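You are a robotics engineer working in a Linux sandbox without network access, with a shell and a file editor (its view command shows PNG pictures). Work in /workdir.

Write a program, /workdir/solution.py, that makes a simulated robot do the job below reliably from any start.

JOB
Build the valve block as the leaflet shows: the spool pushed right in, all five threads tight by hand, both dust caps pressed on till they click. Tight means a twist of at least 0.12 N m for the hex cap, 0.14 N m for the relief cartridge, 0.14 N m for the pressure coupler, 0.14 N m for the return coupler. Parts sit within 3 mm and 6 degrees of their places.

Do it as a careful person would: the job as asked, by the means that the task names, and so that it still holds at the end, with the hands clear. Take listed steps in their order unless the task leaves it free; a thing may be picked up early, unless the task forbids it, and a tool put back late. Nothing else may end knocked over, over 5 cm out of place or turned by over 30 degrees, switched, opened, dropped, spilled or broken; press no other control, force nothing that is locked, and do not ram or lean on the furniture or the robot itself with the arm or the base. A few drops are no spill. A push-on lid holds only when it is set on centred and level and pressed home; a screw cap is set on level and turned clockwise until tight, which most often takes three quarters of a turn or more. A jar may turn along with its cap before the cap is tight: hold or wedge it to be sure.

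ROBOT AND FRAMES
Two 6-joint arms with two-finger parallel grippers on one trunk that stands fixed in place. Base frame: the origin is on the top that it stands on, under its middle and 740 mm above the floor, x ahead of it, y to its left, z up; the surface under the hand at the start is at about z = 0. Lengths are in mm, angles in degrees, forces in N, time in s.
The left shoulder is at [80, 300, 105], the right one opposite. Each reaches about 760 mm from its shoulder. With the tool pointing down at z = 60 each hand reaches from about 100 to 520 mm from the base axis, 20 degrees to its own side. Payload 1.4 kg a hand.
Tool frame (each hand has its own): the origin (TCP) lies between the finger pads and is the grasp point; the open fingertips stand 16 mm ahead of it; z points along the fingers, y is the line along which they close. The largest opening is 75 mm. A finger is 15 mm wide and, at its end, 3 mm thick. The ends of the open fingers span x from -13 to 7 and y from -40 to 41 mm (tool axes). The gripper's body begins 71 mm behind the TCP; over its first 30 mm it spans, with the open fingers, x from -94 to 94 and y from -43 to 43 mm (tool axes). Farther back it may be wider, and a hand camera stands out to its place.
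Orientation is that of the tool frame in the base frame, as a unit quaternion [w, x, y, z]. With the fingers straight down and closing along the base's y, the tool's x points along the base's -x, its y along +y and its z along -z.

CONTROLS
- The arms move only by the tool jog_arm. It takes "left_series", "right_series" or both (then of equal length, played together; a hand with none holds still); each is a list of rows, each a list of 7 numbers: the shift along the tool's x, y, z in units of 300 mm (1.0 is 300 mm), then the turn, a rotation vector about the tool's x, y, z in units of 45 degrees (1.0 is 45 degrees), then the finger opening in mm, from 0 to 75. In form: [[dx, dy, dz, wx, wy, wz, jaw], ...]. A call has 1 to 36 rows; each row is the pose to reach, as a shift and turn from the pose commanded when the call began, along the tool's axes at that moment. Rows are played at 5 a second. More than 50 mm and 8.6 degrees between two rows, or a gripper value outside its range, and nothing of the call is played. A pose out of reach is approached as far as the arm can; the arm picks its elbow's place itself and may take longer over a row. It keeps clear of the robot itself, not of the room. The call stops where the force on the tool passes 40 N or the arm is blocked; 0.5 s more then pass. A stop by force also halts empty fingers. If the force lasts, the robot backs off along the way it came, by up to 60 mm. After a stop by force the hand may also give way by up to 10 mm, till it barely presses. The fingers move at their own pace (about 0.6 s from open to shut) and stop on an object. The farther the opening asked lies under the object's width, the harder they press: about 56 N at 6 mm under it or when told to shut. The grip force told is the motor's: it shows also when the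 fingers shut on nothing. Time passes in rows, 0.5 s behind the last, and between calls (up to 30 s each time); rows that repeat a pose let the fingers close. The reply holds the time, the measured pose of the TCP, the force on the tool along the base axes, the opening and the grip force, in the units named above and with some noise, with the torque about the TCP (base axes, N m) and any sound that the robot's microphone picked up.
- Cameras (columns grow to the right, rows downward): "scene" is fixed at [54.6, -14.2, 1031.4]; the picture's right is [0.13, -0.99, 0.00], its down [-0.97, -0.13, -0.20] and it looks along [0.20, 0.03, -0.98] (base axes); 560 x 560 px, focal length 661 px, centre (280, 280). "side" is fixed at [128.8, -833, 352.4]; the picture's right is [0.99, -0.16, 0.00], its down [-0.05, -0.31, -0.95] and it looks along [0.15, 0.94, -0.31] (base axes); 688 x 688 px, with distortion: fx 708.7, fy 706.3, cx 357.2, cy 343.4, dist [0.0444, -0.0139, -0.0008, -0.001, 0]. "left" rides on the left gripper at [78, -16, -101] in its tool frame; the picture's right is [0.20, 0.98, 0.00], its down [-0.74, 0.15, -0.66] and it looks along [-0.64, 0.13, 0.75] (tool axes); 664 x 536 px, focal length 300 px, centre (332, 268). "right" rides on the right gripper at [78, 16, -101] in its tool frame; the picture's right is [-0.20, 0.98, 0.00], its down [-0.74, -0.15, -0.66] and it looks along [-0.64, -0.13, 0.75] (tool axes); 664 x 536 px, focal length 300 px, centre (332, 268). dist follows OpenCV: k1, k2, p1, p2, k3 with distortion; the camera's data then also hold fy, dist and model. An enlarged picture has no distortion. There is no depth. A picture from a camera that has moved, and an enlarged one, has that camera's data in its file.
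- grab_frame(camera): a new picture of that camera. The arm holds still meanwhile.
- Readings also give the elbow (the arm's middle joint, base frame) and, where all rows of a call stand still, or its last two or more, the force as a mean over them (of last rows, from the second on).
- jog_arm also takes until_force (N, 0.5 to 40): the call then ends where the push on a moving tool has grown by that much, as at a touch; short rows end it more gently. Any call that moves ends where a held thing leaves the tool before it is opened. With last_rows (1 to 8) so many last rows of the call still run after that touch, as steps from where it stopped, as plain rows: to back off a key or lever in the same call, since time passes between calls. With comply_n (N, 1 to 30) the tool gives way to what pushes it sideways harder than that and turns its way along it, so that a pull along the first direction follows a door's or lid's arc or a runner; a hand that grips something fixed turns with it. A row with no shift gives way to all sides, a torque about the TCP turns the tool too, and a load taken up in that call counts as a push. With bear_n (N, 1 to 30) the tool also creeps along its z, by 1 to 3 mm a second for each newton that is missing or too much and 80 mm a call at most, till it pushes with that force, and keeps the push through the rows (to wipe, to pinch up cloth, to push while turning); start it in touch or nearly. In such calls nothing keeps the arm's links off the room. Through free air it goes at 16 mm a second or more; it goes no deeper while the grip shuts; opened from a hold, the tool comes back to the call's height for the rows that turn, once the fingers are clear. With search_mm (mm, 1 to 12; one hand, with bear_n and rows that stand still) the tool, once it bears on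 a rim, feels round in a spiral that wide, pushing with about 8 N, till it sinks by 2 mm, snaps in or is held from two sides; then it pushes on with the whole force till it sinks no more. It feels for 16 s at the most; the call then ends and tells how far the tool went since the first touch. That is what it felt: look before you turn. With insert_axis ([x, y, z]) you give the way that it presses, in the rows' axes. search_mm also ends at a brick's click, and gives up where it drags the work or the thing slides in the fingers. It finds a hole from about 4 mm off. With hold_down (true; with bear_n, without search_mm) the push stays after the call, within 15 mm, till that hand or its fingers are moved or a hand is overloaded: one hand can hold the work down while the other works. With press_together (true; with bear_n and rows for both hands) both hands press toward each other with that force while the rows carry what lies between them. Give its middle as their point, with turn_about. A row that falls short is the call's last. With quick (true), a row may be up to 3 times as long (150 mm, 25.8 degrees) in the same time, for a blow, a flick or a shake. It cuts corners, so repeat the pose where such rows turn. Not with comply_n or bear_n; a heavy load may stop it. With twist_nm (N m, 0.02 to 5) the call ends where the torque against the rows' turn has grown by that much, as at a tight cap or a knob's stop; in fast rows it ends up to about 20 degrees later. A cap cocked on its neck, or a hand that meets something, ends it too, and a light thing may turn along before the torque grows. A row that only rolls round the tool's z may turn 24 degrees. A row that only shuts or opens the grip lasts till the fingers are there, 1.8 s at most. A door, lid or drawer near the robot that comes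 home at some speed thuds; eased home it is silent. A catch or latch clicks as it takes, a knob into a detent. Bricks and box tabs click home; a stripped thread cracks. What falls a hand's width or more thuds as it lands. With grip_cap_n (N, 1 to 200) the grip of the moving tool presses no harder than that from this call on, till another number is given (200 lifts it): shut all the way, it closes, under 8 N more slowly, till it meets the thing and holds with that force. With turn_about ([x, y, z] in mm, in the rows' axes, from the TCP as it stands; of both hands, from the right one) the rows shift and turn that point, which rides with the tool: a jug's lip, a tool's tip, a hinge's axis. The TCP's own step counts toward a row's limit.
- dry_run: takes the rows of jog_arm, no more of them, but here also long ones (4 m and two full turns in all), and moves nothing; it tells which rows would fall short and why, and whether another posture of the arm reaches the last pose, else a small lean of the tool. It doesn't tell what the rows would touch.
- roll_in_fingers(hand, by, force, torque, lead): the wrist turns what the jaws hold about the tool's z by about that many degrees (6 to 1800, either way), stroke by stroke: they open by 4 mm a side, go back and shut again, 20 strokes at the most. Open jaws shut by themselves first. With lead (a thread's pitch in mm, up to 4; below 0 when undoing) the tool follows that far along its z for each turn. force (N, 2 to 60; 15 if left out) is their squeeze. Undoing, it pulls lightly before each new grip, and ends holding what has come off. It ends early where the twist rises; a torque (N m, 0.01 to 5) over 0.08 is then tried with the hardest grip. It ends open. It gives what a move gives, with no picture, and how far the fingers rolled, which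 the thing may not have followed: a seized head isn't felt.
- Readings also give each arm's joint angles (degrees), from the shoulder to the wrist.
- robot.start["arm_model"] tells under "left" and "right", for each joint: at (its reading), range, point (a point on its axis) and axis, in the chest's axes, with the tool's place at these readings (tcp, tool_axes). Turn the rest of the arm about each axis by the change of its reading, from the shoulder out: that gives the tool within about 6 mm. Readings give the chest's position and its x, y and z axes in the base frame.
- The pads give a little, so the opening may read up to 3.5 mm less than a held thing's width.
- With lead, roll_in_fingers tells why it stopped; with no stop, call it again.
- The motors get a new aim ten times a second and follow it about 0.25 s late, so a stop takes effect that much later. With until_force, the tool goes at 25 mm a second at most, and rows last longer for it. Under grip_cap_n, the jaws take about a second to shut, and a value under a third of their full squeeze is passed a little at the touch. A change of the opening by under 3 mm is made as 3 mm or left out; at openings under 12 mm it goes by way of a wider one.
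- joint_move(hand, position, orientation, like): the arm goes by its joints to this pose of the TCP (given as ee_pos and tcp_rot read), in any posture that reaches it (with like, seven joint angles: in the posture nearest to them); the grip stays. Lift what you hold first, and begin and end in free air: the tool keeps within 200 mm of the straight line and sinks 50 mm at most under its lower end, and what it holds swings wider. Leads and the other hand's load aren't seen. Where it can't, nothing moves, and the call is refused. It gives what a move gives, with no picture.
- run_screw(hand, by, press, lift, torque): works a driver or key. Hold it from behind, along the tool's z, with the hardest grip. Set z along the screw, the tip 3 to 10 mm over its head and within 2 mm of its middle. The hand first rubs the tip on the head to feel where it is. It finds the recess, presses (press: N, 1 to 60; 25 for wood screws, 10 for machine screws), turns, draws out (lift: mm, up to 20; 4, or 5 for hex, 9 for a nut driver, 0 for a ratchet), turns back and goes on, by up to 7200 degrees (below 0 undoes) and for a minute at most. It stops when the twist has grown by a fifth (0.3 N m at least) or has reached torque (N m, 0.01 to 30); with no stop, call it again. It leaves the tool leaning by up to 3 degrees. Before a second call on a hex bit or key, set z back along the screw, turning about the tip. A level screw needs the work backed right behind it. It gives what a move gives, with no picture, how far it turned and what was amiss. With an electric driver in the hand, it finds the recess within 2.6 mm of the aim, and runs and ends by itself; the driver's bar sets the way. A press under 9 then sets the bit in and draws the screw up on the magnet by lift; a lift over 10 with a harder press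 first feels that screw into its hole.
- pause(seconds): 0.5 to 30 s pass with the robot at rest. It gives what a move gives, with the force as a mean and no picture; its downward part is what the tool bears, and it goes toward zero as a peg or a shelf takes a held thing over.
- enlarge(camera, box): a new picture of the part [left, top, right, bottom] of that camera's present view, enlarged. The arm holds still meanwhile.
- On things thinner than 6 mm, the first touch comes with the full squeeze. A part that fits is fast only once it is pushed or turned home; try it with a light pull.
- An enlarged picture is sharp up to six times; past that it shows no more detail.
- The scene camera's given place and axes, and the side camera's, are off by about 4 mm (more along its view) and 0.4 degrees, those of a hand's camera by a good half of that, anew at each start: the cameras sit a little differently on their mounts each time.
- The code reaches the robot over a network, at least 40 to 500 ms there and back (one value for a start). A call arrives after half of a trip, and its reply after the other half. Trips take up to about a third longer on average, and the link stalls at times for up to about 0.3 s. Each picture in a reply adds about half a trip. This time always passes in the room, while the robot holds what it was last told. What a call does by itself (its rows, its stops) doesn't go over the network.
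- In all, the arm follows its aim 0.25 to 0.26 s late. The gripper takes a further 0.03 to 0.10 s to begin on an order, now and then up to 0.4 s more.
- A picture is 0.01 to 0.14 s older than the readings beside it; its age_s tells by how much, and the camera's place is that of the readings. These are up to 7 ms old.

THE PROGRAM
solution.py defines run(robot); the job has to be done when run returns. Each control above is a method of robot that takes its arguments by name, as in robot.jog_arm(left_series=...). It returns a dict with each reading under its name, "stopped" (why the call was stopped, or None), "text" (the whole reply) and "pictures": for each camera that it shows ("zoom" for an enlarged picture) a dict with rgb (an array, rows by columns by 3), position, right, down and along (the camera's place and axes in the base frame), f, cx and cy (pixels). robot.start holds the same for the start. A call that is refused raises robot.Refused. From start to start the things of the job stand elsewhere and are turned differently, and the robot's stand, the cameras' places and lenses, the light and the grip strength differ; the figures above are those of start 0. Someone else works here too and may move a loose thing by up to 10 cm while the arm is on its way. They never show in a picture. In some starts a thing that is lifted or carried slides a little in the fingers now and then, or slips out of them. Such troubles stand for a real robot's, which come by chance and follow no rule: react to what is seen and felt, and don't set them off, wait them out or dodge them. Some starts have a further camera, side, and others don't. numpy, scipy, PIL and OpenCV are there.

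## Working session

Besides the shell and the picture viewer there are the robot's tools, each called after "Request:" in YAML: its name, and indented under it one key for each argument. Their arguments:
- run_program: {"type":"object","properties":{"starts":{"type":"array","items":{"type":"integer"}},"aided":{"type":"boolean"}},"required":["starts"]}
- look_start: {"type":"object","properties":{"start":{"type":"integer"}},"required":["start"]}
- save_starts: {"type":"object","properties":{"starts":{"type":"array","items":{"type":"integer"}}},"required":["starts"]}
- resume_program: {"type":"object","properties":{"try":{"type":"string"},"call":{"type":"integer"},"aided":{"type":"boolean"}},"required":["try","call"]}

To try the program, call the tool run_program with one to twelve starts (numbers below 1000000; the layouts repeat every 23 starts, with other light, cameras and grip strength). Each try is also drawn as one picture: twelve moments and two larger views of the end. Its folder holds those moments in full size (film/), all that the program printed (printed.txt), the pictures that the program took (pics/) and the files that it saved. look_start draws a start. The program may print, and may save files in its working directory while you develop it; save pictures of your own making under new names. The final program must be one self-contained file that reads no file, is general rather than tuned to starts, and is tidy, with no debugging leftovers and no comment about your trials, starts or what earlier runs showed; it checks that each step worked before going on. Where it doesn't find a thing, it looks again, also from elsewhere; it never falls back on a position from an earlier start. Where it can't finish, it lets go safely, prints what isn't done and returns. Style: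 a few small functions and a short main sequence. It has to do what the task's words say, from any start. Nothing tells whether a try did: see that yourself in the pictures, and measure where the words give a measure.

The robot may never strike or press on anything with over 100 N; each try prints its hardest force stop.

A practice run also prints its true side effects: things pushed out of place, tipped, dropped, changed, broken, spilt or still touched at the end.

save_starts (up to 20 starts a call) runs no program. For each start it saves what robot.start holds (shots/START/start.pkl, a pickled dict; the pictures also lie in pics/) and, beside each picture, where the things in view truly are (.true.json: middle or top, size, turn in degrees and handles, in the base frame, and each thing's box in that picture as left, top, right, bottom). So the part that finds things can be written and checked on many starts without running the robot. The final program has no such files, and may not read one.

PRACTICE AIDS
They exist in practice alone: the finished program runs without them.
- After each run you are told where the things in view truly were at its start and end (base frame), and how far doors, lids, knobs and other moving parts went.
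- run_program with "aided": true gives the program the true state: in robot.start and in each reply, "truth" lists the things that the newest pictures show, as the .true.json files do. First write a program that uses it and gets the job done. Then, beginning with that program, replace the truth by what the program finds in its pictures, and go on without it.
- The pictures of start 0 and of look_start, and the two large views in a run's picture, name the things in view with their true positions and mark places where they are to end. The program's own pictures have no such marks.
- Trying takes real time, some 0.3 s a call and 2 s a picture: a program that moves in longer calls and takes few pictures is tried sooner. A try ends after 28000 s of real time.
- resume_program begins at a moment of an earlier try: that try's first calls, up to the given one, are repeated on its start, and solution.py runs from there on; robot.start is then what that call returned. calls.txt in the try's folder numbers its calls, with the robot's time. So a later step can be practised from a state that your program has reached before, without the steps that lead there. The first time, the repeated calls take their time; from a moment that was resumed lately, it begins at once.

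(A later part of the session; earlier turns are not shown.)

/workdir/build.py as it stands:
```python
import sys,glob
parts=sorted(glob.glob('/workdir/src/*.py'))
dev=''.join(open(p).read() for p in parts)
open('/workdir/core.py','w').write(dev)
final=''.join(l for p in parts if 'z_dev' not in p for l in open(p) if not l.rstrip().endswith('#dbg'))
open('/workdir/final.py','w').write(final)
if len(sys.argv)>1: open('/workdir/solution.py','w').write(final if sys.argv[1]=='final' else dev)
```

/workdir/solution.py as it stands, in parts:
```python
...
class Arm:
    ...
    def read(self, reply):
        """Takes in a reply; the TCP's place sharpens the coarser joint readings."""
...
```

```bash
cd /workdir; python3 build.py dev; python3 -c "import ast;ast.parse(open('solution.py').read())"; cat src/j_job.py
```

```text
# ---------------------------------------------------------------- the job

DROP, SCREW, PUSH, CLICK = range(4)
PITCH = 1.5  # of the threads
TWIST = 0.25  # N m: well over what any of the threads needs


class Step:
    """A part goes into a mouth (z outward): by entry while it is held, and by seat in the end."""

    def __init__(self, shape, port, kind, entry, seat, height=0):
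        self.shape, self.kind, self.entry, self.seat = shape, kind, entry, seat
        self.name = f"{shape.name} at {port}"
        self.local = pose((*PORTS[port][:2], BLOCK[2] + height)) if port in PORTS else BORE
        self.force = {DROP: 5, SCREW: 4, PUSH: 12, CLICK: 28}[kind]


STEPS = [Step(POPPET, "CV1", DROP, 5, 42), Step(POPPET, "CV2", DROP, 5, 42),
         Step(SPRING, "CV1", DROP, 4, 23.5), Step(SPRING, "CV2", DROP, 4, 23.5),
         Step(HEX_CAP, "CV1", SCREW, 1.5, 7.5), Step(HEX_CAP, "CV2", SCREW, 1.5, 7.5),
         Step(CARTRIDGE, "RV", SCREW, 14, 20), Step(SPOOL, "the side bore", PUSH, 70, 70),
         Step(PRESSURE, "P", SCREW, 3.3, 9.5), Step(RETURN, "T", SCREW, 3.3, 9.5),
         Step(RED_CAP, "P", CLICK, 15, 15, 34), Step(BLUE_CAP, "T", CLICK, 10, 10, 44)]


def offset(mouth, place):
    """How deep a part is in a mouth, how far off its axis, and by how many degrees it is askew."""
    local = inv(mouth) @ place
    return -local[2, 3], norm(local[:2, 3]), np.degrees(np.arccos(min(local[2, 2], 1)))


def look_at(bench, arm, shape, place):
    """A close picture of a part, of which the block may hide some."""
    picture = arm.look(shape.middle(place), 1.2 * shape.length + 25)
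    corners = np.array(list(itertools.product((-0.5, 0.5), (-0.5, 0.5), (0, 0.98)))) * BLOCK
    picture.screens.append(ConvexHull(carry(bench.block, corners)).equations)
    return picture


def choose(bench, shape):
    """A loose part of this shape, looked at afresh; it is searched for where it is gone."""
    around, searches = bench.block[:3, 3], [FAR, NEAR, NEAR]
    for _ in range(9):
        known = max((part for part in bench.parts if part.shape is shape and not part.fitted), key=Part.trust, default=None)
        if searches and (known is None or known.trust() < LIKELY and len(searches) == 3 and known.tries % 4 == 0):
            survey(bench, [shape], around, searches.pop())
            around = bench.block[:3, 3]
        elif known:
            around = known.middle() if known.trust() > SURE else around
            known.score = 0
            with contextlib.suppress(Setback):
                part = inspect(bench, bench.view(known.middle(), 150, 220), known.middle(), max(75, shape.length + 25))
                if part and part.shape is shape:
                    part.tries += 1
                    return part
            bench.parts = [part for part in bench.parts if part is not known]
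    raise Setback(f"no {shape.name} is to be found")


def check_hold(bench, arm):
    """Looks how the held part sits in the fingers."""
    shape, guess = arm.part.shape, arm.tool() @ arm.hold
    picture = look_at(bench, arm, shape, guess)
    place, met = fit_part(picture, shape, guess, (2.5, 1, 2.5, 1.5, 5, 1.5), arm.tool(), wide=True)
    if met < 0.55:
        slid = fit_part(picture, shape, guess, (5, 1, 5, 2, 14, 2), arm.tool(), wide=True)
        log("  slid?", round(met, 2), round(slid[1], 2)) #dbg
        place, met = slid if slid[1] > met + 0.05 else (place, met)
    snap(picture, shape, place, "hand %.2f" % met); log("  in hand", round(met, 2), (shape.middle(place) - shape.middle(guess)) @ arm.tool()[:3, :3], round(offset(guess, place)[2], 1), arm.width) #dbg
    if met < 0.25 or not arm.holds():
        raise Setback(f"the {shape.name} isn't in the fingers as it should be")
    arm.hold = inv(arm.tool()) @ align(guess, place)


def approach(bench, arm, part, tool):
    """Takes the open fingers to above a grasp, unless there is no way there and down. Tells whether they went."""
    arm.girth = part.shape.span(inv(part.place) @ tool)
    gaps = bench.clearance(arm, arm.solve(np.array([tool] * len(PLAYS))), arm.girth + PLAYS, bench.obstacles([part]))[0]
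    log("  play", arm.girth, part.shape.girth, gaps) #dbg
    arm.grip(arm.girth + PLAYS[np.argmax(gaps > min(gaps[-1] - 0.3, 3))])
    with contextlib.suppress(Setback):
        down = arm.solve(between(LIFT @ tool, pose(-5 * Z) @ tool, 4))
        bench.travel(arm, arm.solve(LIFT @ tool), down[arm.leeway(down) > 0])
        return True
    log("!! no approach", arm.name, arm.solve(tool)) #dbg
    arm.refused.append(arm.solve(tool))
    return False


def take(bench, arm, part, tool):
    """Looks at a part once more from just above, comes down and grips it; lower after each vain try."""
    shape = part.shape
    picture = look_at(bench, arm, shape, part.place)
    place, met = fit_part(picture, shape, part.place, (2.5, 2.5, 2.2, 1.5, 1.5, 3), wide=True)
    snap(picture, shape, place, "pre %.2f" % met); log("  pre", round(met, 2), shape.middle(place) - part.middle()) #dbg
    if met > 0.3:
        tool, part.place = align(part.place, place) @ inv(part.place) @ tool, align(part.place, place)
    elif bench.in_sight(picture.camera[:3, 3], part.middle()):
        raise Setback(f"the {shape.name} isn't where it was")
    tool = pose(-np.clip(1.5 * (part.tries - 1), 0, 4) * Z) @ tool
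    arm.glide(tool, 8)
    arm.settle(tool, 1, weights=(1, 1, 0.7))
    arm.hold, arm.clicked = inv(arm.tool()) @ part.place, False
    arm.grip(0, 30)
    arm.part = part
    log("  grip", arm.width, arm.girth) #dbg
    if not arm.holds():
        raise Setback(f"the fingers missed the {shape.name}")
    part.tries = 0


def release(arm):
    """Lets go of a part where it is and lifts the hand off it."""
    part = arm.part
    part.place = arm.tool() @ arm.hold
    arm.let_go(arm.girth + 8)
    arm.rise()


def lay_down(bench, arm, tool):
    """Sets the held part on the bench, with the tool about in that pose."""
    bench.travel(arm, arm.solve(LIFT @ tool))
    with contextlib.suppress(Setback):
        check_hold(bench, arm)
    tool = pose((0.3 - carry(tool @ arm.hold, arm.part.shape.hull)[:, 2].min()) * Z) @ tool
    arm.glide(pose(4 * Z) @ tool, 8)
    arm.glide(tool, 1.5)
    release(arm)


def lower(arm, mouth, deepest):
    """Takes the held part to just above a mouth, and creeps down the axis till it touches or is that deep."""
    out, depth = mouth[:3, 2], offset(mouth, arm.tool() @ arm.hold)[0]
    if depth > -4:
        arm.glide(pose((depth + 5) * out) @ arm.tool(), 4)
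    level = align(arm.tool() @ arm.hold, mouth) @ inv(arm.hold)
    arm.glide(pose(4.5 * out) @ level, 4)
    for depth in np.arange(-4, deepest + 1.5, 3):
        arm.settle(pose(-depth * out) @ level, 0.7, arm.hold[:3, 3], 1 - 0.6 * np.abs(out))
        log("   lower", depth, twist(inv(mouth) @ align(mouth, arm.tool() @ arm.hold))[:5]) #dbg
        if offset(mouth, arm.tool() @ arm.hold)[0] < depth - 2:
            break


def gauge(arm, mouth):
    """Where a mouth seems to be to the held part, from a touch on its rim: the camera tells ranges less well than directions."""
    sight = unit((inv(mouth) @ arm.tool() @ arm.hold - inv(mouth) @ arm.tool() @ arm.seat())[:3, 3])
    lower(arm, mouth @ pose(RANDOM.choice((-6.5, 6.5)) * unit(np.cross(Z, sight))), 8)
    arm.follow([arm.joints])
    depth = np.clip(offset(mouth, arm.tool() @ arm.hold)[0], -5, 5)
    log("   gauge", depth, sight) #dbg
    return mouth @ pose(-depth * np.r_[sight[:2] * sight[2] / (sight[2] ** 2 + 0.1), 1])


def feed(arm, step, mouth):
    """Feeds the held part into a mouth; where it stalls, the hand pushes harder and feels round in circles."""
    out, level = mouth[:3, 2], align(arm.tool() @ arm.hold, mouth) @ inv(arm.hold)
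    depth = offset(mouth, arm.tool() @ arm.hold)[0]
    force, stride, sway = 0, 2, 0
    while force <= (step.force if depth > 6 else 3) and not arm.clicked and depth < step.entry + (6 if step.kind != DROP else 0):
        share = np.linspace(0, 1, 17 if sway else 7)[1:, None]
        circles = sway * np.sin(np.pi * share) ** 0.5 * carry(spin(Z, 720 * share[:, 0]), X[None])[:, 0] @ mouth[:3, :3].T
        sink = depth + stride * np.minimum(share * (4 if sway else 1), 1)
        arm.follow(arm.solve(pose(circles - sink * out) @ level), push=-force * out)
        gain = offset(mouth, arm.tool() @ arm.hold)[0] - depth
        log("   feed F", force, "stride", round(stride, 1), "sway", sway, twist(inv(mouth) @ align(mouth, arm.tool() @ arm.hold))[:5], arm.reply[arm.name + "_force"]) #dbg
        depth += gain
        stride = max(min(1.5 * gain, 10, step.entry + 1 - depth), 1.5)
        if gain < 1 or depth > step.entry:
            force += 1 if depth < 6 else 2 if force < 8 else 4
            sway = 0 if depth > step.entry - 1 else min(sway + 2, 5) if depth < 6 else 1.5
        else:
            sway = 0
    arm.follow([arm.joints])


def set_in(bench, arm, step, mouth):
    """Feeds the held part in, and lets go once it is seen to be in."""
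    seeming = mouth
    for attempt in range(7):
        bench.register(arm, mouth[:3, 3])
        check_hold(bench, arm)
        depth, off, _ = offset(seeming, arm.tool() @ arm.hold)
        tolerance = 2.2 + 0.06 * step.entry + 0.1 * attempt * min(depth, 4)
        log("  set_in", round(depth, 1), round(off, 1)) #dbg
        if attempt and (arm.clicked or off < tolerance and depth > min(step.entry - 1.7, 4 + step.entry / attempt)):
            return release(arm)
        if depth < 6 or off > tolerance:
            seeming = gauge(arm, mouth) if attempt % 2 else seeming
            lower(arm, seeming @ pose(RANDOM.normal(0, 0.8 * (attempt > 1), 3) * (X + Y)), min(step.entry, 5))
        feed(arm, step, seeming)
    raise Setback(f"the {step.name} doesn't go in")


def bring(bench, step, mouth, part):
    """Takes a loose part and sets it in, or else lays it down where it is better to be had. Tells whether it clicked."""
    goal, hover = mouth @ pose(-step.entry * Z), pose((step.entry + 8) * mouth[:3, 2])
    for _ in range(6):
        (cost, arm, tool, put), direct = plan_move(bench, part, goal, pose(15 * Z) @ hover)
        log("  move", arm.name, round(cost), direct, "pitch", np.degrees(np.arccos(np.clip(-tool[:3, 2] @ part.place[:3, 2], -1, 1))).round()) #dbg
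        if approach(bench, arm, part, tool):
            break
    else:
        raise Setback(f"neither hand gets to the {part.shape.name}")
    take(bench, arm, part, tool)
    arm.rise()
    check_hold(bench, arm)
    if not direct:
        return lay_down(bench, arm, put)
    bench.travel(arm, arm.solve(pose(15 * Z) @ hover @ put))
    arm.glide(hover @ put, 6)
    set_in(bench, arm, step, mouth)
    return arm.clicked


def push_on(bench, step, mouth, part):
    """Takes hold of a part that stands in its mouth, and feeds it further. Tells whether it clicked."""
    options = [pick_costs(bench, arm, part, part.place) for arm in bench.arms]
    move = best_move(bench, options, [(tools, 0.4 * np.abs(PITCHES)) for tools, _ in options])
    if move.cost > BARRED or not approach(bench, move.arm, part, move.take):
        raise Setback(f"neither hand can take hold of the {step.name}")
    take(bench, move.arm, part, move.take)
    set_in(bench, move.arm, step, mouth)
    return move.arm.clicked


def screw(bench, step, mouth, part):
    """Turns a part down stroke by stroke. Tells whether it has taken the full twist."""
    frame, depth = align(part.place, mouth), min(offset(mouth, part.place)[0], step.seat)
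    arm, grasp, span = plan_strokes(bench, part, frame @ pose(-step.seat * Z))
    opening = 2 * step.shape.widest + 8

    def tools(angles, press=0.0):
        return frame @ pose(-(depth + press) * Z) @ spin(Z, -np.array(angles, float)) @ grasp

    def angle():
        return span / 2 - twist(inv(frame) @ arm.tool() @ inv(spin(Z, -span / 2) @ grasp))[5]

    def turn(to, pace=7.4, press=0.0, **options):
        angles = np.linspace(angle(), to, int(abs(to - angle()) / pace) + 2)[1:]
        return arm.follow(arm.solve(tools(angles, press)), **options)

    def stalls():
        before = angle()
        stop = turn(before + 15, 1, twist_nm=TWIST) #dbg
        log("   tighten", round(before, 1), round(angle(), 1), stop, arm.width, arm.reply[arm.name + "_ft_torque"]) #dbg
        return stop and angle() < before + 7 #dbg
        return turn(before + 15, 1, twist_nm=TWIST) and angle() < before + 7

    arm.grip(opening)
    bench.travel(arm, arm.solve(tools(0, -12)))
    bench.register(arm, mouth[:3, 3])
    arm.glide(tools(0), 6)
    arm.settle(tools(0), 1, weights=(1, 1, 0.5))
    tight = False
    for _ in range(int((step.seat - depth) / PITCH * 360 / span) + 6):
        arm.grip(0, 20)
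        width = arm.width #dbg
        if not step.shape.girth - 4 < arm.width < opening - 4:
            break
        stopped = turn(span, press=1.7, twist_nm=0.06)
        depth = min(depth + PITCH * angle() / 360, step.seat)
        log("   stroke", round(angle()), round(depth, 1), width, arm.width, stopped, (inv(tools(angle())) @ arm.tool())[:3, 3]) #dbg
        if stopped:
            if angle() > max(span - 50, 50):
                arm.let_go(opening)
                turn(angle() - 60 if step.shape.flats else 0)
            arm.grip(0, 200)
            tight = all([stalls() for _ in range(4)][2:])
        if tight:
            break
        arm.let_go(opening)
        turn(0)
    arm.let_go(opening)
    arm.rise()
    return tight


def lies_inside(bench, step, mouth):
    """Whether a dropped part shows down in its port: a spring by its brass, a poppet by the dark gap round it."""
    arm = bench.view(mouth[:3, 3], 150, 220)
    bench.register(arm, mouth[:3, 3])
    picture = arm.look(mouth[:3, 3], 45)
    rays = np.linspace(4, 10, 25)[:, None, None] * spin(Z, np.arange(0, 360, 10))[:, :3, 0] + (step.shape.length - step.seat) * Z
    rgb = sample(blur(picture.rgb, 1), picture.project(carry(mouth, rays)))
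    grey = rgb.mean(-1) + 1
    marks = tints(rgb, 128)[..., BRASS] > 0.6 if step.shape is SPRING else grey[3:-3] < 0.7 * np.minimum(grey[:-6], grey[6:])
    snap(picture, None, None, "down %.2f" % marks.any(0).mean()); log("  inside", marks.any(0).mean(), truth_at(bench, arm, step.shape)) #dbg
    return marks.any(0).mean() > 0.2


def stands_in(bench, step, mouth, way):
    """The part as it stands out of its mouth, seen along a way; or None."""
    shape, deepest = step.shape, step.entry if step.kind == DROP else step.seat
    arm = bench.view(shape.middle(mouth @ pose(-step.entry / 2 * Z)), 150, 220, bench.block[:3, :3] @ way)
    bench.register(arm, mouth[:3, 3])
    picture = look_at(bench, arm, shape, mouth @ pose(-step.entry * Z))
    fits = [fit_part(picture, shape, mouth @ pose(-depth * Z), (1, 1, 3, 3, 3, 10), mouth, wide=True)
            for depth in np.linspace(deepest, 0, 2 + int(deepest / 12))]
    place, met = max(fits, key=lambda fit: fit[1])
    depth, off, _ = offset(mouth, place)
    snap(picture, shape, place, "port %.2f" % met); log("  look_in", [round(float(f[1]), 2) for f in fits], np.array(offset(mouth, place)), truth_at(bench, arm, shape)) #dbg
    if step.kind == CLICK:
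        top = sample(picture.rgb, picture.project(carry(place, shape.length * Z[None, None])))
        met += 0.1 if tints(top, 128)[0, 0, int(shape.finish[-1])] > 0.4 else -1
    if met > (0.5 if step.kind == DROP else 0.42) and off < 4 and depth < deepest + 3:
        return Part(shape, place)


def look_in(bench, step, mouth):
    """The part as it stands or lies in its mouth, or None where two looks don't show it."""
    for way in ((-0.3, 0.2, -0.93), (-0.5, -0.3, -0.8)) if step.local is BORE else ((0, 0.6, -0.8), (0.55, 0.25, -0.8)):
        with contextlib.suppress(Setback):
            if part := stands_in(bench, step, mouth, way):
                return part
            if step.kind == DROP and lies_inside(bench, step, mouth):
                return Part(step.shape, mouth @ pose(-step.seat * Z))


def recover(bench, step):
    """Frees the hands after a setback. A part that is still held is laid on the bench, unless it is well in its mouth."""
    mouth = bench.block @ step.local
    for arm in bench.arms:
        with contextlib.suppress(Setback):
            depth, off, _ = offset(mouth, arm.tool() @ arm.hold) if arm.holds() else (np.inf, 0, 0)
            if off > 4 or depth < step.entry / 2 + 1:
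                if off < 20 and depth > -8:
                    arm.glide(pose((depth + 10) * mouth[:3, 2]) @ arm.tool(), 4)
                arm.rise()
                lay_down(bench, arm, open_place(bench, arm, arm.part, arm.hold))
        with contextlib.suppress(Setback):
            if arm.part:
                release(arm)
            elif arm.is_out():
                arm.let_go(max(arm.width, 35))
                arm.rise()


def build(bench, step):
    """Does one step, going by what it sees in the mouth after each go."""
    mouth, part, pushes = bench.block @ step.local, None, 0
    for _ in range(12):
        work = bring if part is None else screw if step.kind == SCREW else push_on
        part, felt = part or choose(bench, step.shape), False
        try:
            felt = work(bench, step, mouth, part)
            pushes += work is push_on
        except Setback as trouble:
            print(f"{step.name}: {trouble}")
            log("!! setback", trouble) #dbg
            recover(bench, step)
        part = look_in(bench, step, mouth) if norm(part.middle() - mouth[:3, 3]) < 80 else None
        if part:
            bench.parts = [other for other in bench.parts if other.fitted or not other.overlaps(part)] + [part]
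            short = step.seat - offset(mouth, part.place)[0]
            home = {SCREW: felt and work is screw, CLICK: felt or pushes > 3}.get(step.kind, short < 1.5)
            if home and short < 3:
                part.fitted = True
                return
    raise Setback(f"the {step.name} could not be fitted")


def run(robot):
    bench, todo = Bench(robot), list(STEPS)
    dev_start(bench) #dbg
    try:
        find_station(bench)
        survey(bench, KIT, bench.block[:3, 3], NEAR)
        dev_inventory(bench) #dbg
        while todo:
            log("==", todo[0].name) #dbg
            build(bench, todo[0])
            todo.pop(0)
    except (Setback, robot.Refused) as trouble:
        print(f"Giving up: {trouble}. Not done: {', '.join(step.name for step in todo)}.")
        log("!! giving up", trouble) #dbg
    for arm in bench.arms:
        with contextlib.suppress(Setback):
            bench.park(arm)
    log("end") #dbg
```

Request:
run_program:
  starts: [212,213,214,215,216,217,218,219,220,221,222,223]

```text
start 212: the program ran to its end; ended at 2378 s after 1288 calls; force stops 0; side effects: none; picture: runs/029_start212/film.png
truly, at the start (base frame, mm): poppet middle [335.0, 205.0, 9.0], turned 145.0 degrees; poppet spring middle [374.0, 84.0, 8.0], turned -44.0 degrees; poppet middle [413.0, 83.0, 9.0], turned -142.0 degrees; poppet spring middle [134.0, -48.0, 8.0], turned -128.0 degrees; control spool middle [225.0, -318.0, 23.0], turned 180.0 degrees; hex cap middle [168.0, 187.0, 10.0], turned 49.0 degrees; hex cap middle [377.0, 131.0, 10.0], turned 24.0 degrees; relief cartridge middle [455.0, -229.0, 13.0], turned -95.0 degrees; pressure coupler middle [144.0, -227.0, 12.0], turned -72.0 degrees; return coupler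 middle [135.0, -137.0, 14.0], turned 171.0 degrees; dust cap middle [184.0, 310.0, 9.0], turned -28.0 degrees; dust cap middle [238.0, 279.0, 11.0], turned 31.0 degrees; valve block middle [275.0, -70.0, 34.0], turned -90.0 degrees; leaflet middle [571.0, 45.0, 133.0], turned -95.0 degrees; seal box middle [703.0, 345.0, 30.0], turned -100.0 degrees; seal box middle [695.0, 480.0, 30.0], turned -94.0 degrees
truly, at the end (base frame, mm): poppet middle [247.0, -68.0, 27.0], turned 94.0 degrees; poppet spring middle [248.0, -17.0, 44.0], turned -165.0 degrees; poppet middle [247.0, -18.0, 27.0], turned -117.0 degrees; control spool middle [275.0, -128.0, 38.0], turned 180.0 degrees; hex cap middle [247.0, -18.0, 62.0], turned -110.0 degrees; hex cap middle [247.0, -68.0, 62.0], turned -25.0 degrees; relief cartridge middle [247.0, -120.0, 69.0], turned -159.0 degrees; pressure coupler middle [304.0, -40.0, 72.0], turned 70.0 degrees; return coupler middle [304.0, -100.0, 77.0], turned 120.0 degrees; dust cap middle [304.0, -40.0, 88.0], turned -2.0 degrees; dust cap middle [304.0, -100.0, 105.0], turned 140.0 degrees

start 213: the program ran to its end; ended at 2400 s after 1210 calls; force stops 0; side effects: none; picture: runs/029_start213/film.png
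truly, at the start (base frame, mm): poppet middle [289.0, -139.0, 9.0], turned 130.0 degrees; poppet spring middle [401.0, -303.0, 8.0], turned 179.0 degrees; poppet middle [313.0, 69.0, 9.0], turned -99.0 degrees; poppet spring middle [304.0, 115.0, 8.0], turned 72.0 degrees; control spool middle [225.0, -518.0, 23.0], turned 180.0 degrees; hex cap middle [325.0, -48.0, 18.0], turned -90.0 degrees; hex cap middle [325.0, -102.0, 18.0], turned -90.0 degrees; relief cartridge middle [385.0, -392.0, 13.0], turned -118.0 degrees; pressure coupler middle [424.0, -566.0, 12.0], turned 84.0 degrees; return coupler middle [95.0, -461.0, 14.0], turned -21.0 degrees; dust cap middle [153.0, -14.0, 9.0], turned 92.0 degrees; dust cap middle [200.0, 62.0, 11.0], turned 37.0 degrees; leaflet middle [541.0, -272.0, 133.0], turned -93.0 degrees; valve block middle [275.0, -270.0, 34.0], turned -90.0 degrees; seal box middle [695.0, 280.0, 30.0], turned -94.0 degrees; clip box middle [545.0, 600.0, 30.0], turned -99.0 degrees
truly, at the end (base frame, mm): poppet middle [247.0, -218.0, 27.0], turned 63.0 degrees; poppet spring middle [248.0, -267.0, 44.0], turned 92.0 degrees; control spool middle [275.0, -328.0, 38.0], turned 180.0 degrees; hex cap middle [247.0, -218.0, 62.0], turned -41.0 degrees; hex cap middle [247.0, -268.0, 62.0], turned -110.0 degrees; relief cartridge middle [247.0, -320.0, 69.0], turned 49.0 degrees; pressure coupler middle [304.0, -240.0, 72.0], turned 29.0 degrees; return coupler middle [304.0, -300.0, 77.0], turned 58.0 degrees; dust cap middle [304.0, -240.0, 88.0], turned 31.0 degrees; dust cap middle [304.0, -300.0, 105.0], turned -35.0 degrees; valve block middle [275.0, -270.0, 34.0], turned -90.0 degrees

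start 214: the program ran to its end; ended at 2650 s after 1322 calls; force stops 0; side effects: none; picture: runs/029_start214/film.png
truly, at the start (base frame, mm): poppet middle [391.0, 10.0, 9.0], turned -19.0 degrees; poppet spring middle [327.0, 42.0, 8.0], turned -102.0 degrees; poppet middle [181.0, 223.0, 9.0], turned -110.0 degrees; poppet spring middle [341.0, 281.0, 8.0], turned 47.0 degrees; control spool middle [225.0, -318.0, 23.0], turned 180.0 degrees; hex cap middle [325.0, 152.0, 18.0], turned -90.0 degrees; hex cap middle [379.0, 52.0, 10.0], turned 145.0 degrees; relief cartridge middle [466.0, -234.0, 13.0], turned 114.0 degrees; pressure coupler middle [380.0, -147.0, 12.0], turned 53.0 degrees; return coupler middle [113.0, -145.0, 14.0], turned -41.0 degrees; dust cap middle [72.0, 97.0, 9.0], turned -97.0 degrees; dust cap middle [109.0, 162.0, 11.0], turned -40.0 degrees; valve block middle [275.0, -70.0, 34.0], turned -90.0 degrees; leaflet middle [533.0, 49.0, 133.0], turned -85.0 degrees; seal box middle [703.0, 345.0, 30.0], turned -100.0 degrees; seal box middle [695.0, 480.0, 30.0], turned -94.0 degrees
truly, at the end (base frame, mm): poppet middle [247.0, -17.0, 27.0], turned 3.0 degrees; poppet spring middle [247.0, -18.0, 44.0], turned 76.0 degrees; poppet middle [247.0, -68.0, 27.0], turned 131.0 degrees; poppet spring middle [247.0, -69.0, 44.0], turned -12.0 degrees; control spool middle [275.0, -128.0, 38.0], turned 180.0 degrees; hex cap middle [247.0, -68.0, 62.0], turned -131.0 degrees; hex cap middle [247.0, -18.0, 62.0], turned 52.0 degrees; relief cartridge middle [247.0, -120.0, 69.0], turned 90.0 degrees; pressure coupler middle [304.0, -40.0, 72.0], turned 70.0 degrees; return coupler middle [304.0, -100.0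, 77.0], turned -179.0 degrees; dust cap middle [304.0, -40.0, 88.0], turned -140.0 degrees; dust cap middle [304.0, -100.0, 105.0], turned -113.0 degrees

start 215: the program ran to its end; ended at 2502 s after 1400 calls; force stops 0; side effects: none; picture: runs/029_start215/film.png
truly, at the start (base frame, mm): poppet middle [374.0, 251.0, 9.0], turned -174.0 degrees; poppet spring middle [184.0, -29.0, 8.0], turned -178.0 degrees; poppet middle [360.0, -70.0, 9.0], turned 36.0 degrees; poppet spring middle [295.0, -186.0, 8.0], turned -103.0 degrees; control spool middle [225.0, -318.0, 23.0], turned 180.0 degrees; hex cap middle [430.0, 202.0, 10.0], turned -106.0 degrees; hex cap middle [384.0, -6.0, 10.0], turned 116.0 degrees; relief cartridge middle [148.0, 59.0, 13.0], turned 126.0 degrees; pressure coupler middle [152.0, -209.0, 12.0], turned 44.0 degrees; return coupler middle [278.0, -368.0, 14.0], turned -177.0 degrees; dust cap middle [215.0, 272.0, 9.0], turned 24.0 degrees; dust cap middle [407.0, 303.0, 11.0], turned 80.0 degrees; leaflet middle [556.0, -138.0, 133.0], turned -79.0 degrees; valve block middle [275.0, -70.0, 34.0], turned -90.0 degrees; seal box middle [703.0, 345.0, 30.0], turned -100.0 degrees; seal box middle [695.0, 480.0, 30.0], turned -94.0 degrees
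truly, at the end (base frame, mm): poppet middle [247.0, -68.0, 27.0], turned 122.0 degrees; poppet spring middle [248.0, -18.0, 44.0], turned -85.0 degrees; poppet middle [247.0, -18.0, 27.0], turned 131.0 degrees; poppet spring middle [247.0, -68.0, 44.0], turned -8.0 degrees; control spool middle [275.0, -128.0, 38.0], turned 180.0 degrees; hex cap middle [247.0, -68.0, 62.0], turned -121.0 degrees; hex cap middle [247.0, -18.0, 62.0], turned 120.0 degrees; relief cartridge middle [247.0, -120.0, 69.0], turned 93.0 degrees; pressure coupler middle [304.0, -40.0, 72.0], turned 90.0 degrees; return coupler middle [304.0, -100.0, 77.0], turned -170.0 degrees; dust cap middle [304.0, -40.0, 88.0], turned -51.0 degrees; dust cap middle [304.0, -100.0, 105.0], turned -132.0 degrees
hex cap at CV1: the hex cap isn't where it was

start 216: the program ran to its end; ended at 2394 s after 1374 calls; force stops 0; side effects: none; picture: runs/029_start216/film.png
truly, at the start (base frame, mm): poppet middle [172.0, 217.0, 9.0], turned 157.0 degrees; poppet spring middle [364.0, -70.0, 8.0], turned -88.0 degrees; poppet middle [213.0, 43.0, 9.0], turned 82.0 degrees; poppet spring middle [156.0, 153.0, 8.0], turned -32.0 degrees; control spool middle [225.0, -318.0, 23.0], turned 180.0 degrees; hex cap middle [420.0, 156.0, 10.0], turned 16.0 degrees; hex cap middle [384.0, 57.0, 10.0], turned -5.0 degrees; relief cartridge middle [259.0, 49.0, 13.0], turned -70.0 degrees; pressure coupler middle [159.0, -107.0, 12.0], turned -101.0 degrees; return coupler middle [292.0, -428.0, 14.0], turned -85.0 degrees; dust cap middle [192.0, 294.0, 9.0], turned -108.0 degrees; dust cap middle [271.0, 318.0, 11.0], turned -180.0 degrees; valve block middle [275.0, -70.0,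 34.0], turned -90.0 degrees; seal box middle [703.0, 345.0, 30.0], turned -100.0 degrees; leaflet middle [600.0, -21.0, 133.0], turned -91.0 degrees; seal box middle [695.0, 480.0, 30.0], turned -94.0 degrees
truly, at the end (base frame, mm): poppet middle [247.0, -68.0, 27.0], turned -33.0 degrees; poppet spring middle [247.0, -67.0, 44.0], turned -79.0 degrees; control spool middle [275.0, -128.0, 38.0], turned 180.0 degrees; hex cap middle [247.0, -18.0, 62.0], turned 1.0 degrees; hex cap middle [247.0, -68.0, 62.0], turned -10.0 degrees; relief cartridge middle [247.0, -120.0, 69.0], turned 101.0 degrees; pressure coupler middle [304.0, -40.0, 72.0], turned 79.0 degrees; return coupler middle [304.0, -100.0, 77.0], turned -159.0 degrees; dust cap middle [304.0, -40.0, 88.0], turned 102.0 degrees; dust cap middle [304.0, -100.0, 105.0], turned 152.0 degrees
pressure coupler at P: the pressure coupler isn't where it was

start 217: the program ran to its end; ended at 2671 s after 1351 calls; force stops 0; side effects: none; picture: runs/029_start217/film.png
truly, at the start (base frame, mm): poppet middle [282.0, 148.0, 7.0], turned -146.0 degrees; poppet spring middle [145.0, 286.0, 8.0], turned 23.0 degrees; poppet spring middle [392.0, 231.0, 8.0], turned 9.0 degrees; control spool middle [225.0, -218.0, 23.0], turned 180.0 degrees; hex cap middle [325.0, 252.0, 18.0], turned -90.0 degrees; hex cap middle [388.0, 129.0, 10.0], turned 75.0 degrees; relief cartridge middle [155.0, -123.0, 13.0], turned 97.0 degrees; pressure coupler middle [439.0, -213.0, 12.0], turned -36.0 degrees; return coupler middle [178.0, -370.0, 14.0], turned -20.0 degrees; dust cap middle [154.0, 327.0, 9.0], turned -135.0 degrees; dust cap middle [359.0, 294.0, 11.0], turned 175.0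 degrees; leaflet middle [550.0, 99.0, 133.0], turned -80.0 degrees; valve block middle [275.0, 30.0, 34.0], turned -90.0 degrees; seal box middle [703.0, 445.0, 30.0], turned -100.0 degrees; carton middle [695.0, -480.0, 55.0], turned -89.0 degrees
truly, at the end (base frame, mm): poppet spring middle [248.0, 82.0, 44.0], turned 59.0 degrees; poppet spring middle [248.0, 31.0, 44.0], turned 138.0 degrees; control spool middle [275.0, -28.0, 38.0], turned 180.0 degrees; hex cap middle [247.0, 82.0, 62.0], turned -109.0 degrees; hex cap middle [247.0, 32.0, 62.0], turned -150.0 degrees; relief cartridge middle [247.0, -20.0, 69.0], turned 101.0 degrees; pressure coupler middle [304.0, 60.0, 72.0], turned 74.0 degrees; return coupler middle [304.0, 0.0, 77.0], turned 140.0 degrees; dust cap middle [304.0, 60.0, 88.0], turned -125.0 degrees; dust cap middle [304.0, 0.0, 105.0], turned 111.0 degrees

start 218: the program ran to its end; ended at 2339 s after 1295 calls; force stops 0; side effects: none; picture: runs/029_start218/film.png
truly, at the start (base frame, mm): poppet middle [206.0, 29.0, 9.0], turned -92.0 degrees; poppet spring middle [161.0, 15.0, 8.0], turned 3.0 degrees; poppet middle [136.0, -27.0, 9.0], turned -83.0 degrees; poppet spring middle [265.0, -216.0, 8.0], turned -24.0 degrees; control spool middle [225.0, -318.0, 23.0], turned 180.0 degrees; hex cap middle [354.0, 257.0, 10.0], turned 83.0 degrees; hex cap middle [383.0, -40.0, 10.0], turned 173.0 degrees; relief cartridge middle [158.0, -75.0, 13.0], turned 164.0 degrees; pressure coupler middle [423.0, -372.0, 12.0], turned -141.0 degrees; return coupler middle [421.0, -178.0, 14.0], turned 2.0 degrees; dust cap middle [123.0, 157.0, 9.0], turned -85.0 degrees; dust cap middle [135.0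, 207.0, 11.0], turned -33.0 degrees; valve block middle [275.0, -70.0, 34.0], turned -90.0 degrees; leaflet middle [586.0, -58.0, 133.0], turned -90.0 degrees; seal box middle [703.0, 345.0, 30.0], turned -100.0 degrees; seal box middle [695.0, 480.0, 30.0], turned -94.0 degrees
truly, at the end (base frame, mm): poppet middle [247.0, -17.0, 27.0], turned -96.0 degrees; poppet spring middle [247.0, -68.0, 44.0], turned -15.0 degrees; poppet middle [247.0, -67.0, 27.0], turned -112.0 degrees; poppet spring middle [247.0, -18.0, 44.0], turned -35.0 degrees; control spool middle [275.0, -128.0, 38.0], turned 180.0 degrees; hex cap middle [247.0, -18.0, 62.0], turned -51.0 degrees; hex cap middle [247.0, -68.0, 62.0], turned 169.0 degrees; relief cartridge middle [247.0, -120.0, 69.0], turned 90.0 degrees; pressure coupler middle [304.0, -40.0, 72.0], turned 69.0 degrees; return coupler middle [304.0, -100.0, 77.0], turned -170.0 degrees; dust cap middle [304.0, -40.0, 88.0], turned -95.0 degrees; dust cap middle [304.0, -100.0, 105.0], turned -12.0 degrees

start 219: the program ran to its end; ended at 2335 s after 1264 calls; force stops 0; side effects: none; picture: runs/029_start219/film.png
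truly, at the start (base frame, mm): poppet middle [335.0, 387.0, 9.0], turned 172.0 degrees; poppet spring middle [314.0, 430.0, 8.0], turned -158.0 degrees; poppet middle [172.0, 253.0, 9.0], turned -41.0 degrees; poppet spring middle [337.0, 308.0, 8.0], turned 114.0 degrees; control spool middle [225.0, -218.0, 23.0], turned 180.0 degrees; hex cap middle [411.0, 166.0, 10.0], turned 103.0 degrees; hex cap middle [428.0, 112.0, 10.0], turned -52.0 degrees; relief cartridge middle [80.0, -122.0, 13.0], turned 22.0 degrees; pressure coupler middle [79.0, -37.0, 12.0], turned -7.0 degrees; return coupler middle [136.0, -4.0, 14.0], turned 171.0 degrees; dust cap middle [147.0, 420.0, 9.0], turned 98.0 degrees; dust cap middle [385.0, 320.0, 11.0], turned -125.0 degrees; valve block middle [275.0, 30.0, 34.0], turned -90.0 degrees; leaflet middle [573.0, 19.0, 133.0], turned -89.0 degrees; seal box middle [703.0, 445.0, 30.0], turned -100.0 degrees; carton middle [695.0, -480.0, 55.0], turned -89.0 degrees
truly, at the end (base frame, mm): poppet middle [247.0, 32.0, 27.0], turned 122.0 degrees; poppet spring middle [247.0, 31.0, 44.0], turned 113.0 degrees; poppet middle [247.0, 82.0, 27.0], turned -107.0 degrees; poppet spring middle [246.0, 82.0, 44.0], turned 80.0 degrees; control spool middle [275.0, -28.0, 38.0], turned 180.0 degrees; hex cap middle [247.0, 82.0, 62.0], turned 130.0 degrees; hex cap middle [247.0, 32.0, 62.0], turned 130.0 degrees; relief cartridge middle [247.0, -20.0, 69.0], turned -140.0 degrees; pressure coupler middle [304.0, 60.0, 72.0], turned -30.0 degrees; return coupler middle [304.0, 0.0, 77.0], turned 112.0 degrees; dust cap middle [304.0, 60.0, 88.0], turned -48.0 degrees; dust cap middle [304.0, 0.0, 105.0], turned -176.0 degrees
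hex cap at CV1: the left arm was stopped: stopped in row 8 (left hand): the held thing left the tool; the commanded pose is now the measured one
pressure coupler at P: the right arm was stopped: it fell short

start 220: the program ran to its end; ended at 2115 s after 1164 calls; force stops 0; side effects: none; picture: runs/029_start220/film.png
truly, at the start (base frame, mm): poppet middle [339.0, 133.0, 9.0], turned 144.0 degrees; poppet spring middle [355.0, 411.0, 8.0], turned 99.0 degrees; poppet middle [172.0, 15.0, 9.0], turned -168.0 degrees; poppet spring middle [423.0, 109.0, 8.0], turned 107.0 degrees; control spool middle [225.0, -218.0, 23.0], turned 180.0 degrees; hex cap middle [395.0, 217.0, 10.0], turned 30.0 degrees; hex cap middle [406.0, 160.0, 10.0], turned -148.0 degrees; relief cartridge middle [276.0, -217.0, 13.0], turned 160.0 degrees; pressure coupler middle [404.0, -149.0, 12.0], turned -1.0 degrees; return coupler middle [413.0, -67.0, 14.0], turned -8.0 degrees; dust cap middle [141.0, 283.0, 9.0], turned -2.0 degrees; dust cap middle [461.0, 221.0, 11.0], turned -122.0 degrees; valve block middle [275.0, 30.0, 34.0], turned -90.0 degrees; leaflet middle [582.0, -40.0, 133.0], turned -96.0 degrees; seal box middle [703.0, 445.0, 30.0], turned -100.0 degrees; carton middle [695.0, -480.0, 55.0], turned -89.0 degrees
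truly, at the end (base frame, mm): poppet middle [247.0, 32.0, 27.0], turned 8.0 degrees; poppet spring middle [247.0, 33.0, 44.0], turned 42.0 degrees; poppet middle [247.0, 82.0, 27.0], turned -134.0 degrees; poppet spring middle [247.0, 82.0, 44.0], turned 93.0 degrees; control spool middle [275.0, -28.0, 38.0], turned 180.0 degrees; hex cap middle [247.0, 32.0, 62.0], turned 0.0 degrees; hex cap middle [247.0, 82.0, 62.0], turned -171.0 degrees; relief cartridge middle [247.0, -20.0, 69.0], turned 100.0 degrees; pressure coupler middle [304.0, 60.0, 72.0], turned 89.0 degrees; return coupler middle [304.0, 0.0, 77.0], turned -140.0 degrees; dust cap middle [304.0, 60.0, 88.0], turned 92.0 degrees; dust cap middle [304.0, 0.0, 105.0], turned -155.0 degrees

start 221: the program ran to its end; ended at 3255 s after 1678 calls; force stops 0; side effects: none; picture: runs/029_start221/film.png
truly, at the start (base frame, mm): poppet middle [412.0, 180.0, 9.0], turned 162.0 degrees; poppet spring middle [406.0, 289.0, 8.0], turned 159.0 degrees; poppet middle [157.0, -6.0, 9.0], turned -5.0 degrees; poppet spring middle [319.0, -42.0, 8.0], turned -87.0 degrees; control spool middle [225.0, -168.0, 23.0], turned 180.0 degrees; hex cap middle [367.0, 354.0, 10.0], turned 92.0 degrees; hex cap middle [407.0, 139.0, 10.0], turned 160.0 degrees; relief cartridge middle [279.0, -241.0, 13.0], turned 172.0 degrees; pressure coupler middle [441.0, -105.0, 12.0], turned 44.0 degrees; return coupler middle [246.0, -32.0, 14.0], turned -93.0 degrees; dust cap middle [149.0, 250.0, 9.0], turned 171.0 degrees; dust cap middle [178.0, 450.0, 11.0], turned -68.0 degrees; leaflet middle [590.0, 157.0, 133.0], turned -85.0 degrees; valve block middle [275.0, 80.0, 34.0], turned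 -90.0 degrees; carton middle [695.0, -430.0, 55.0], turned -89.0 degrees; seal box middle [703.0, 495.0, 30.0], turned -100.0 degrees
truly, at the end (base frame, mm): poppet middle [247.0, 133.0, 27.0], turned -167.0 degrees; poppet spring middle [247.0, 132.0, 44.0], turned -173.0 degrees; poppet middle [247.0, 82.0, 27.0], turned -63.0 degrees; poppet spring middle [248.0, 83.0, 44.0], turned -103.0 degrees; control spool middle [275.0, 22.0, 38.0], turned 180.0 degrees; hex cap middle [247.0, 82.0, 62.0], turned 11.0 degrees; hex cap middle [247.0, 132.0, 62.0], turned -161.0 degrees; relief cartridge middle [247.0, 30.0, 69.0], turned 100.0 degrees; pressure coupler middle [304.0, 110.0, 72.0], turned -139.0 degrees; return coupler middle [304.0, 50.0, 77.0], turned 128.0 degrees; dust cap middle [304.0, 110.0, 88.0], turned -130.0 degrees; dust cap middle [304.0, 50.0, 105.0], turned 159.0 degrees
spring at CV2: the spring at CV2 doesn't go in
relief cartridge at RV: the right arm was stopped: it fell short
pressure coupler at P: the fingers missed the pressure coupler

start 222: the program ran to its end; ended at 2757 s after 1422 calls; force stops 0; side effects: none; picture: runs/029_start222/film.png
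truly, at the start (base frame, mm): poppet middle [177.0, -35.0, 9.0], turned -6.0 degrees; poppet spring middle [590.0, -81.0, 8.0], turned -85.0 degrees; poppet middle [402.0, 7.0, 9.0], turned 176.0 degrees; poppet spring middle [334.0, 143.0, 8.0], turned 14.0 degrees; control spool middle [768.0, -25.0, 23.0], turned -90.0 degrees; hex cap middle [277.0, 163.0, 10.0], turned -33.0 degrees; hex cap middle [372.0, 186.0, 10.0], turned -140.0 degrees; relief cartridge middle [531.0, -142.0, 13.0], turned -62.0 degrees; pressure coupler middle [758.0, -194.0, 12.0], turned 6.0 degrees; return coupler middle [489.0, 143.0, 14.0], turned 44.0 degrees; dust cap middle [321.0, -137.0, 9.0], turned -59.0 degrees; dust cap middle [136.0, 43.0, 11.0], turned 72.0 degrees; leaflet middle [506.0, 341.0, 133.0], turned -6.0 degrees; valve block middle [520.0, 25.0, 34.0], turned 0.0 degrees
truly, at the end (base frame, mm): poppet middle [518.0, -3.0, 27.0], turned -48.0 degrees; poppet spring middle [468.0, -3.0, 44.0], turned -64.0 degrees; poppet middle [468.0, -3.0, 27.0], turned 161.0 degrees; poppet spring middle [518.0, -3.0, 44.0], turned -4.0 degrees; control spool middle [768.0, -25.0, 23.0], turned -90.0 degrees; hex cap middle [518.0, -3.0, 62.0], turned -41.0 degrees; hex cap middle [468.0, -3.0, 62.0], turned 79.0 degrees; relief cartridge middle [570.0, -3.0, 69.0], turned 179.0 degrees; pressure coupler middle [758.0, -194.0, 12.0], turned 6.0 degrees; return coupler middle [489.0, 143.0, 14.0], turned 44.0 degrees; dust cap middle [321.0, -137.0, 9.0], turned -59.0 degrees; dust cap middle [136.0, 43.0, 11.0], turned 72.0 degrees; leaflet middle [496.0, 372.0, 133.0], turned -13.0 degrees
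hex cap at CV2: the left arm was stopped: stopped in row 16 (left hand): the held thing left the tool; the commanded pose is now the measured one
spool at the side bore: neither hand can take the spool to its place
spool at the side bore: neither hand can take the spool to its place
spool at the side bore: neither hand can take the spool to its place
spool at the side bore: neither hand can take the spool to its place
spool at the side bore: neither hand can take the spool to its place
spool at the side bore: neither hand can take the spool to its place
spool at the side bore: neither hand can take the spool to its place
spool at the side bore: neither hand can take the spool to its place
spool at the side bore: neither hand can take the spool to its place
spool at the side bore: neither hand can take the spool to its place
spool at the side bore: neither hand can take the spool to its place
spool at the side bore: neither hand can take the spool to its place
Giving up: the spool at the side bore could not be fitted. Not done: spool at the side bore, pressure coupler at P, return coupler at T, red dust cap at P, blue dust cap at T.

start 223: the program ran to its end; ended at 2548 s after 1336 calls; force stops 2, the hardest at 40 N; side effects: none; picture: runs/029_start223/film.png
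truly, at the start (base frame, mm): poppet middle [360.0, 236.0, 9.0], turned 105.0 degrees; poppet spring middle [328.0, 370.0, 8.0], turned -51.0 degrees; poppet middle [206.0, 29.0, 9.0], turned 54.0 degrees; poppet spring middle [78.0, 483.0, 8.0], turned 166.0 degrees; control spool middle [175.0, -68.0, 23.0], turned 180.0 degrees; hex cap middle [344.0, 328.0, 10.0], turned -44.0 degrees; hex cap middle [317.0, 479.0, 10.0], turned 98.0 degrees; relief cartridge middle [70.0, 81.0, 13.0], turned 9.0 degrees; pressure coupler middle [421.0, -18.0, 12.0], turned -154.0 degrees; return coupler middle [369.0, 129.0, 14.0], turned -11.0 degrees; dust cap middle [16.0, 443.0, 9.0], turned 172.0 degrees; dust cap middle [230.0, 612.0, 11.0], turned -88.0 degrees; leaflet middle [525.0, 239.0, 133.0], turned -94.0 degrees; valve block middle [225.0, 180.0, 34.0], turned -90.0 degrees; carton middle [645.0, -330.0, 55.0], turned -89.0 degrees; seal box middle [653.0, 595.0, 30.0], turned -100.0 degrees
truly, at the end (base frame, mm): poppet middle [197.0, 233.0, 27.0], turned -162.0 degrees; poppet spring middle [196.0, 233.0, 44.0], turned -103.0 degrees; poppet middle [197.0, 183.0, 27.0], turned 59.0 degrees; poppet spring middle [196.0, 182.0, 44.0], turned 75.0 degrees; control spool middle [225.0, 122.0, 38.0], turned 180.0 degrees; hex cap middle [197.0, 182.0, 62.0], turned -160.0 degrees; hex cap middle [197.0, 232.0, 62.0], turned 41.0 degrees; relief cartridge middle [197.0, 130.0, 69.0], turned 113.0 degrees; pressure coupler middle [254.0, 210.0, 72.0], turned -81.0 degrees; return coupler middle [254.0, 150.0, 77.0], turned -140.0 degrees; dust cap middle [254.0, 210.0, 88.0], turned 10.0 degrees; dust cap middle [254.0, 150.0, 105.0], turned 173.0 degrees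; valve block middle [225.0, 180.0, 34.0], turned -90.0 degrees
pressure coupler at P: the right arm was stopped: it fell short
```

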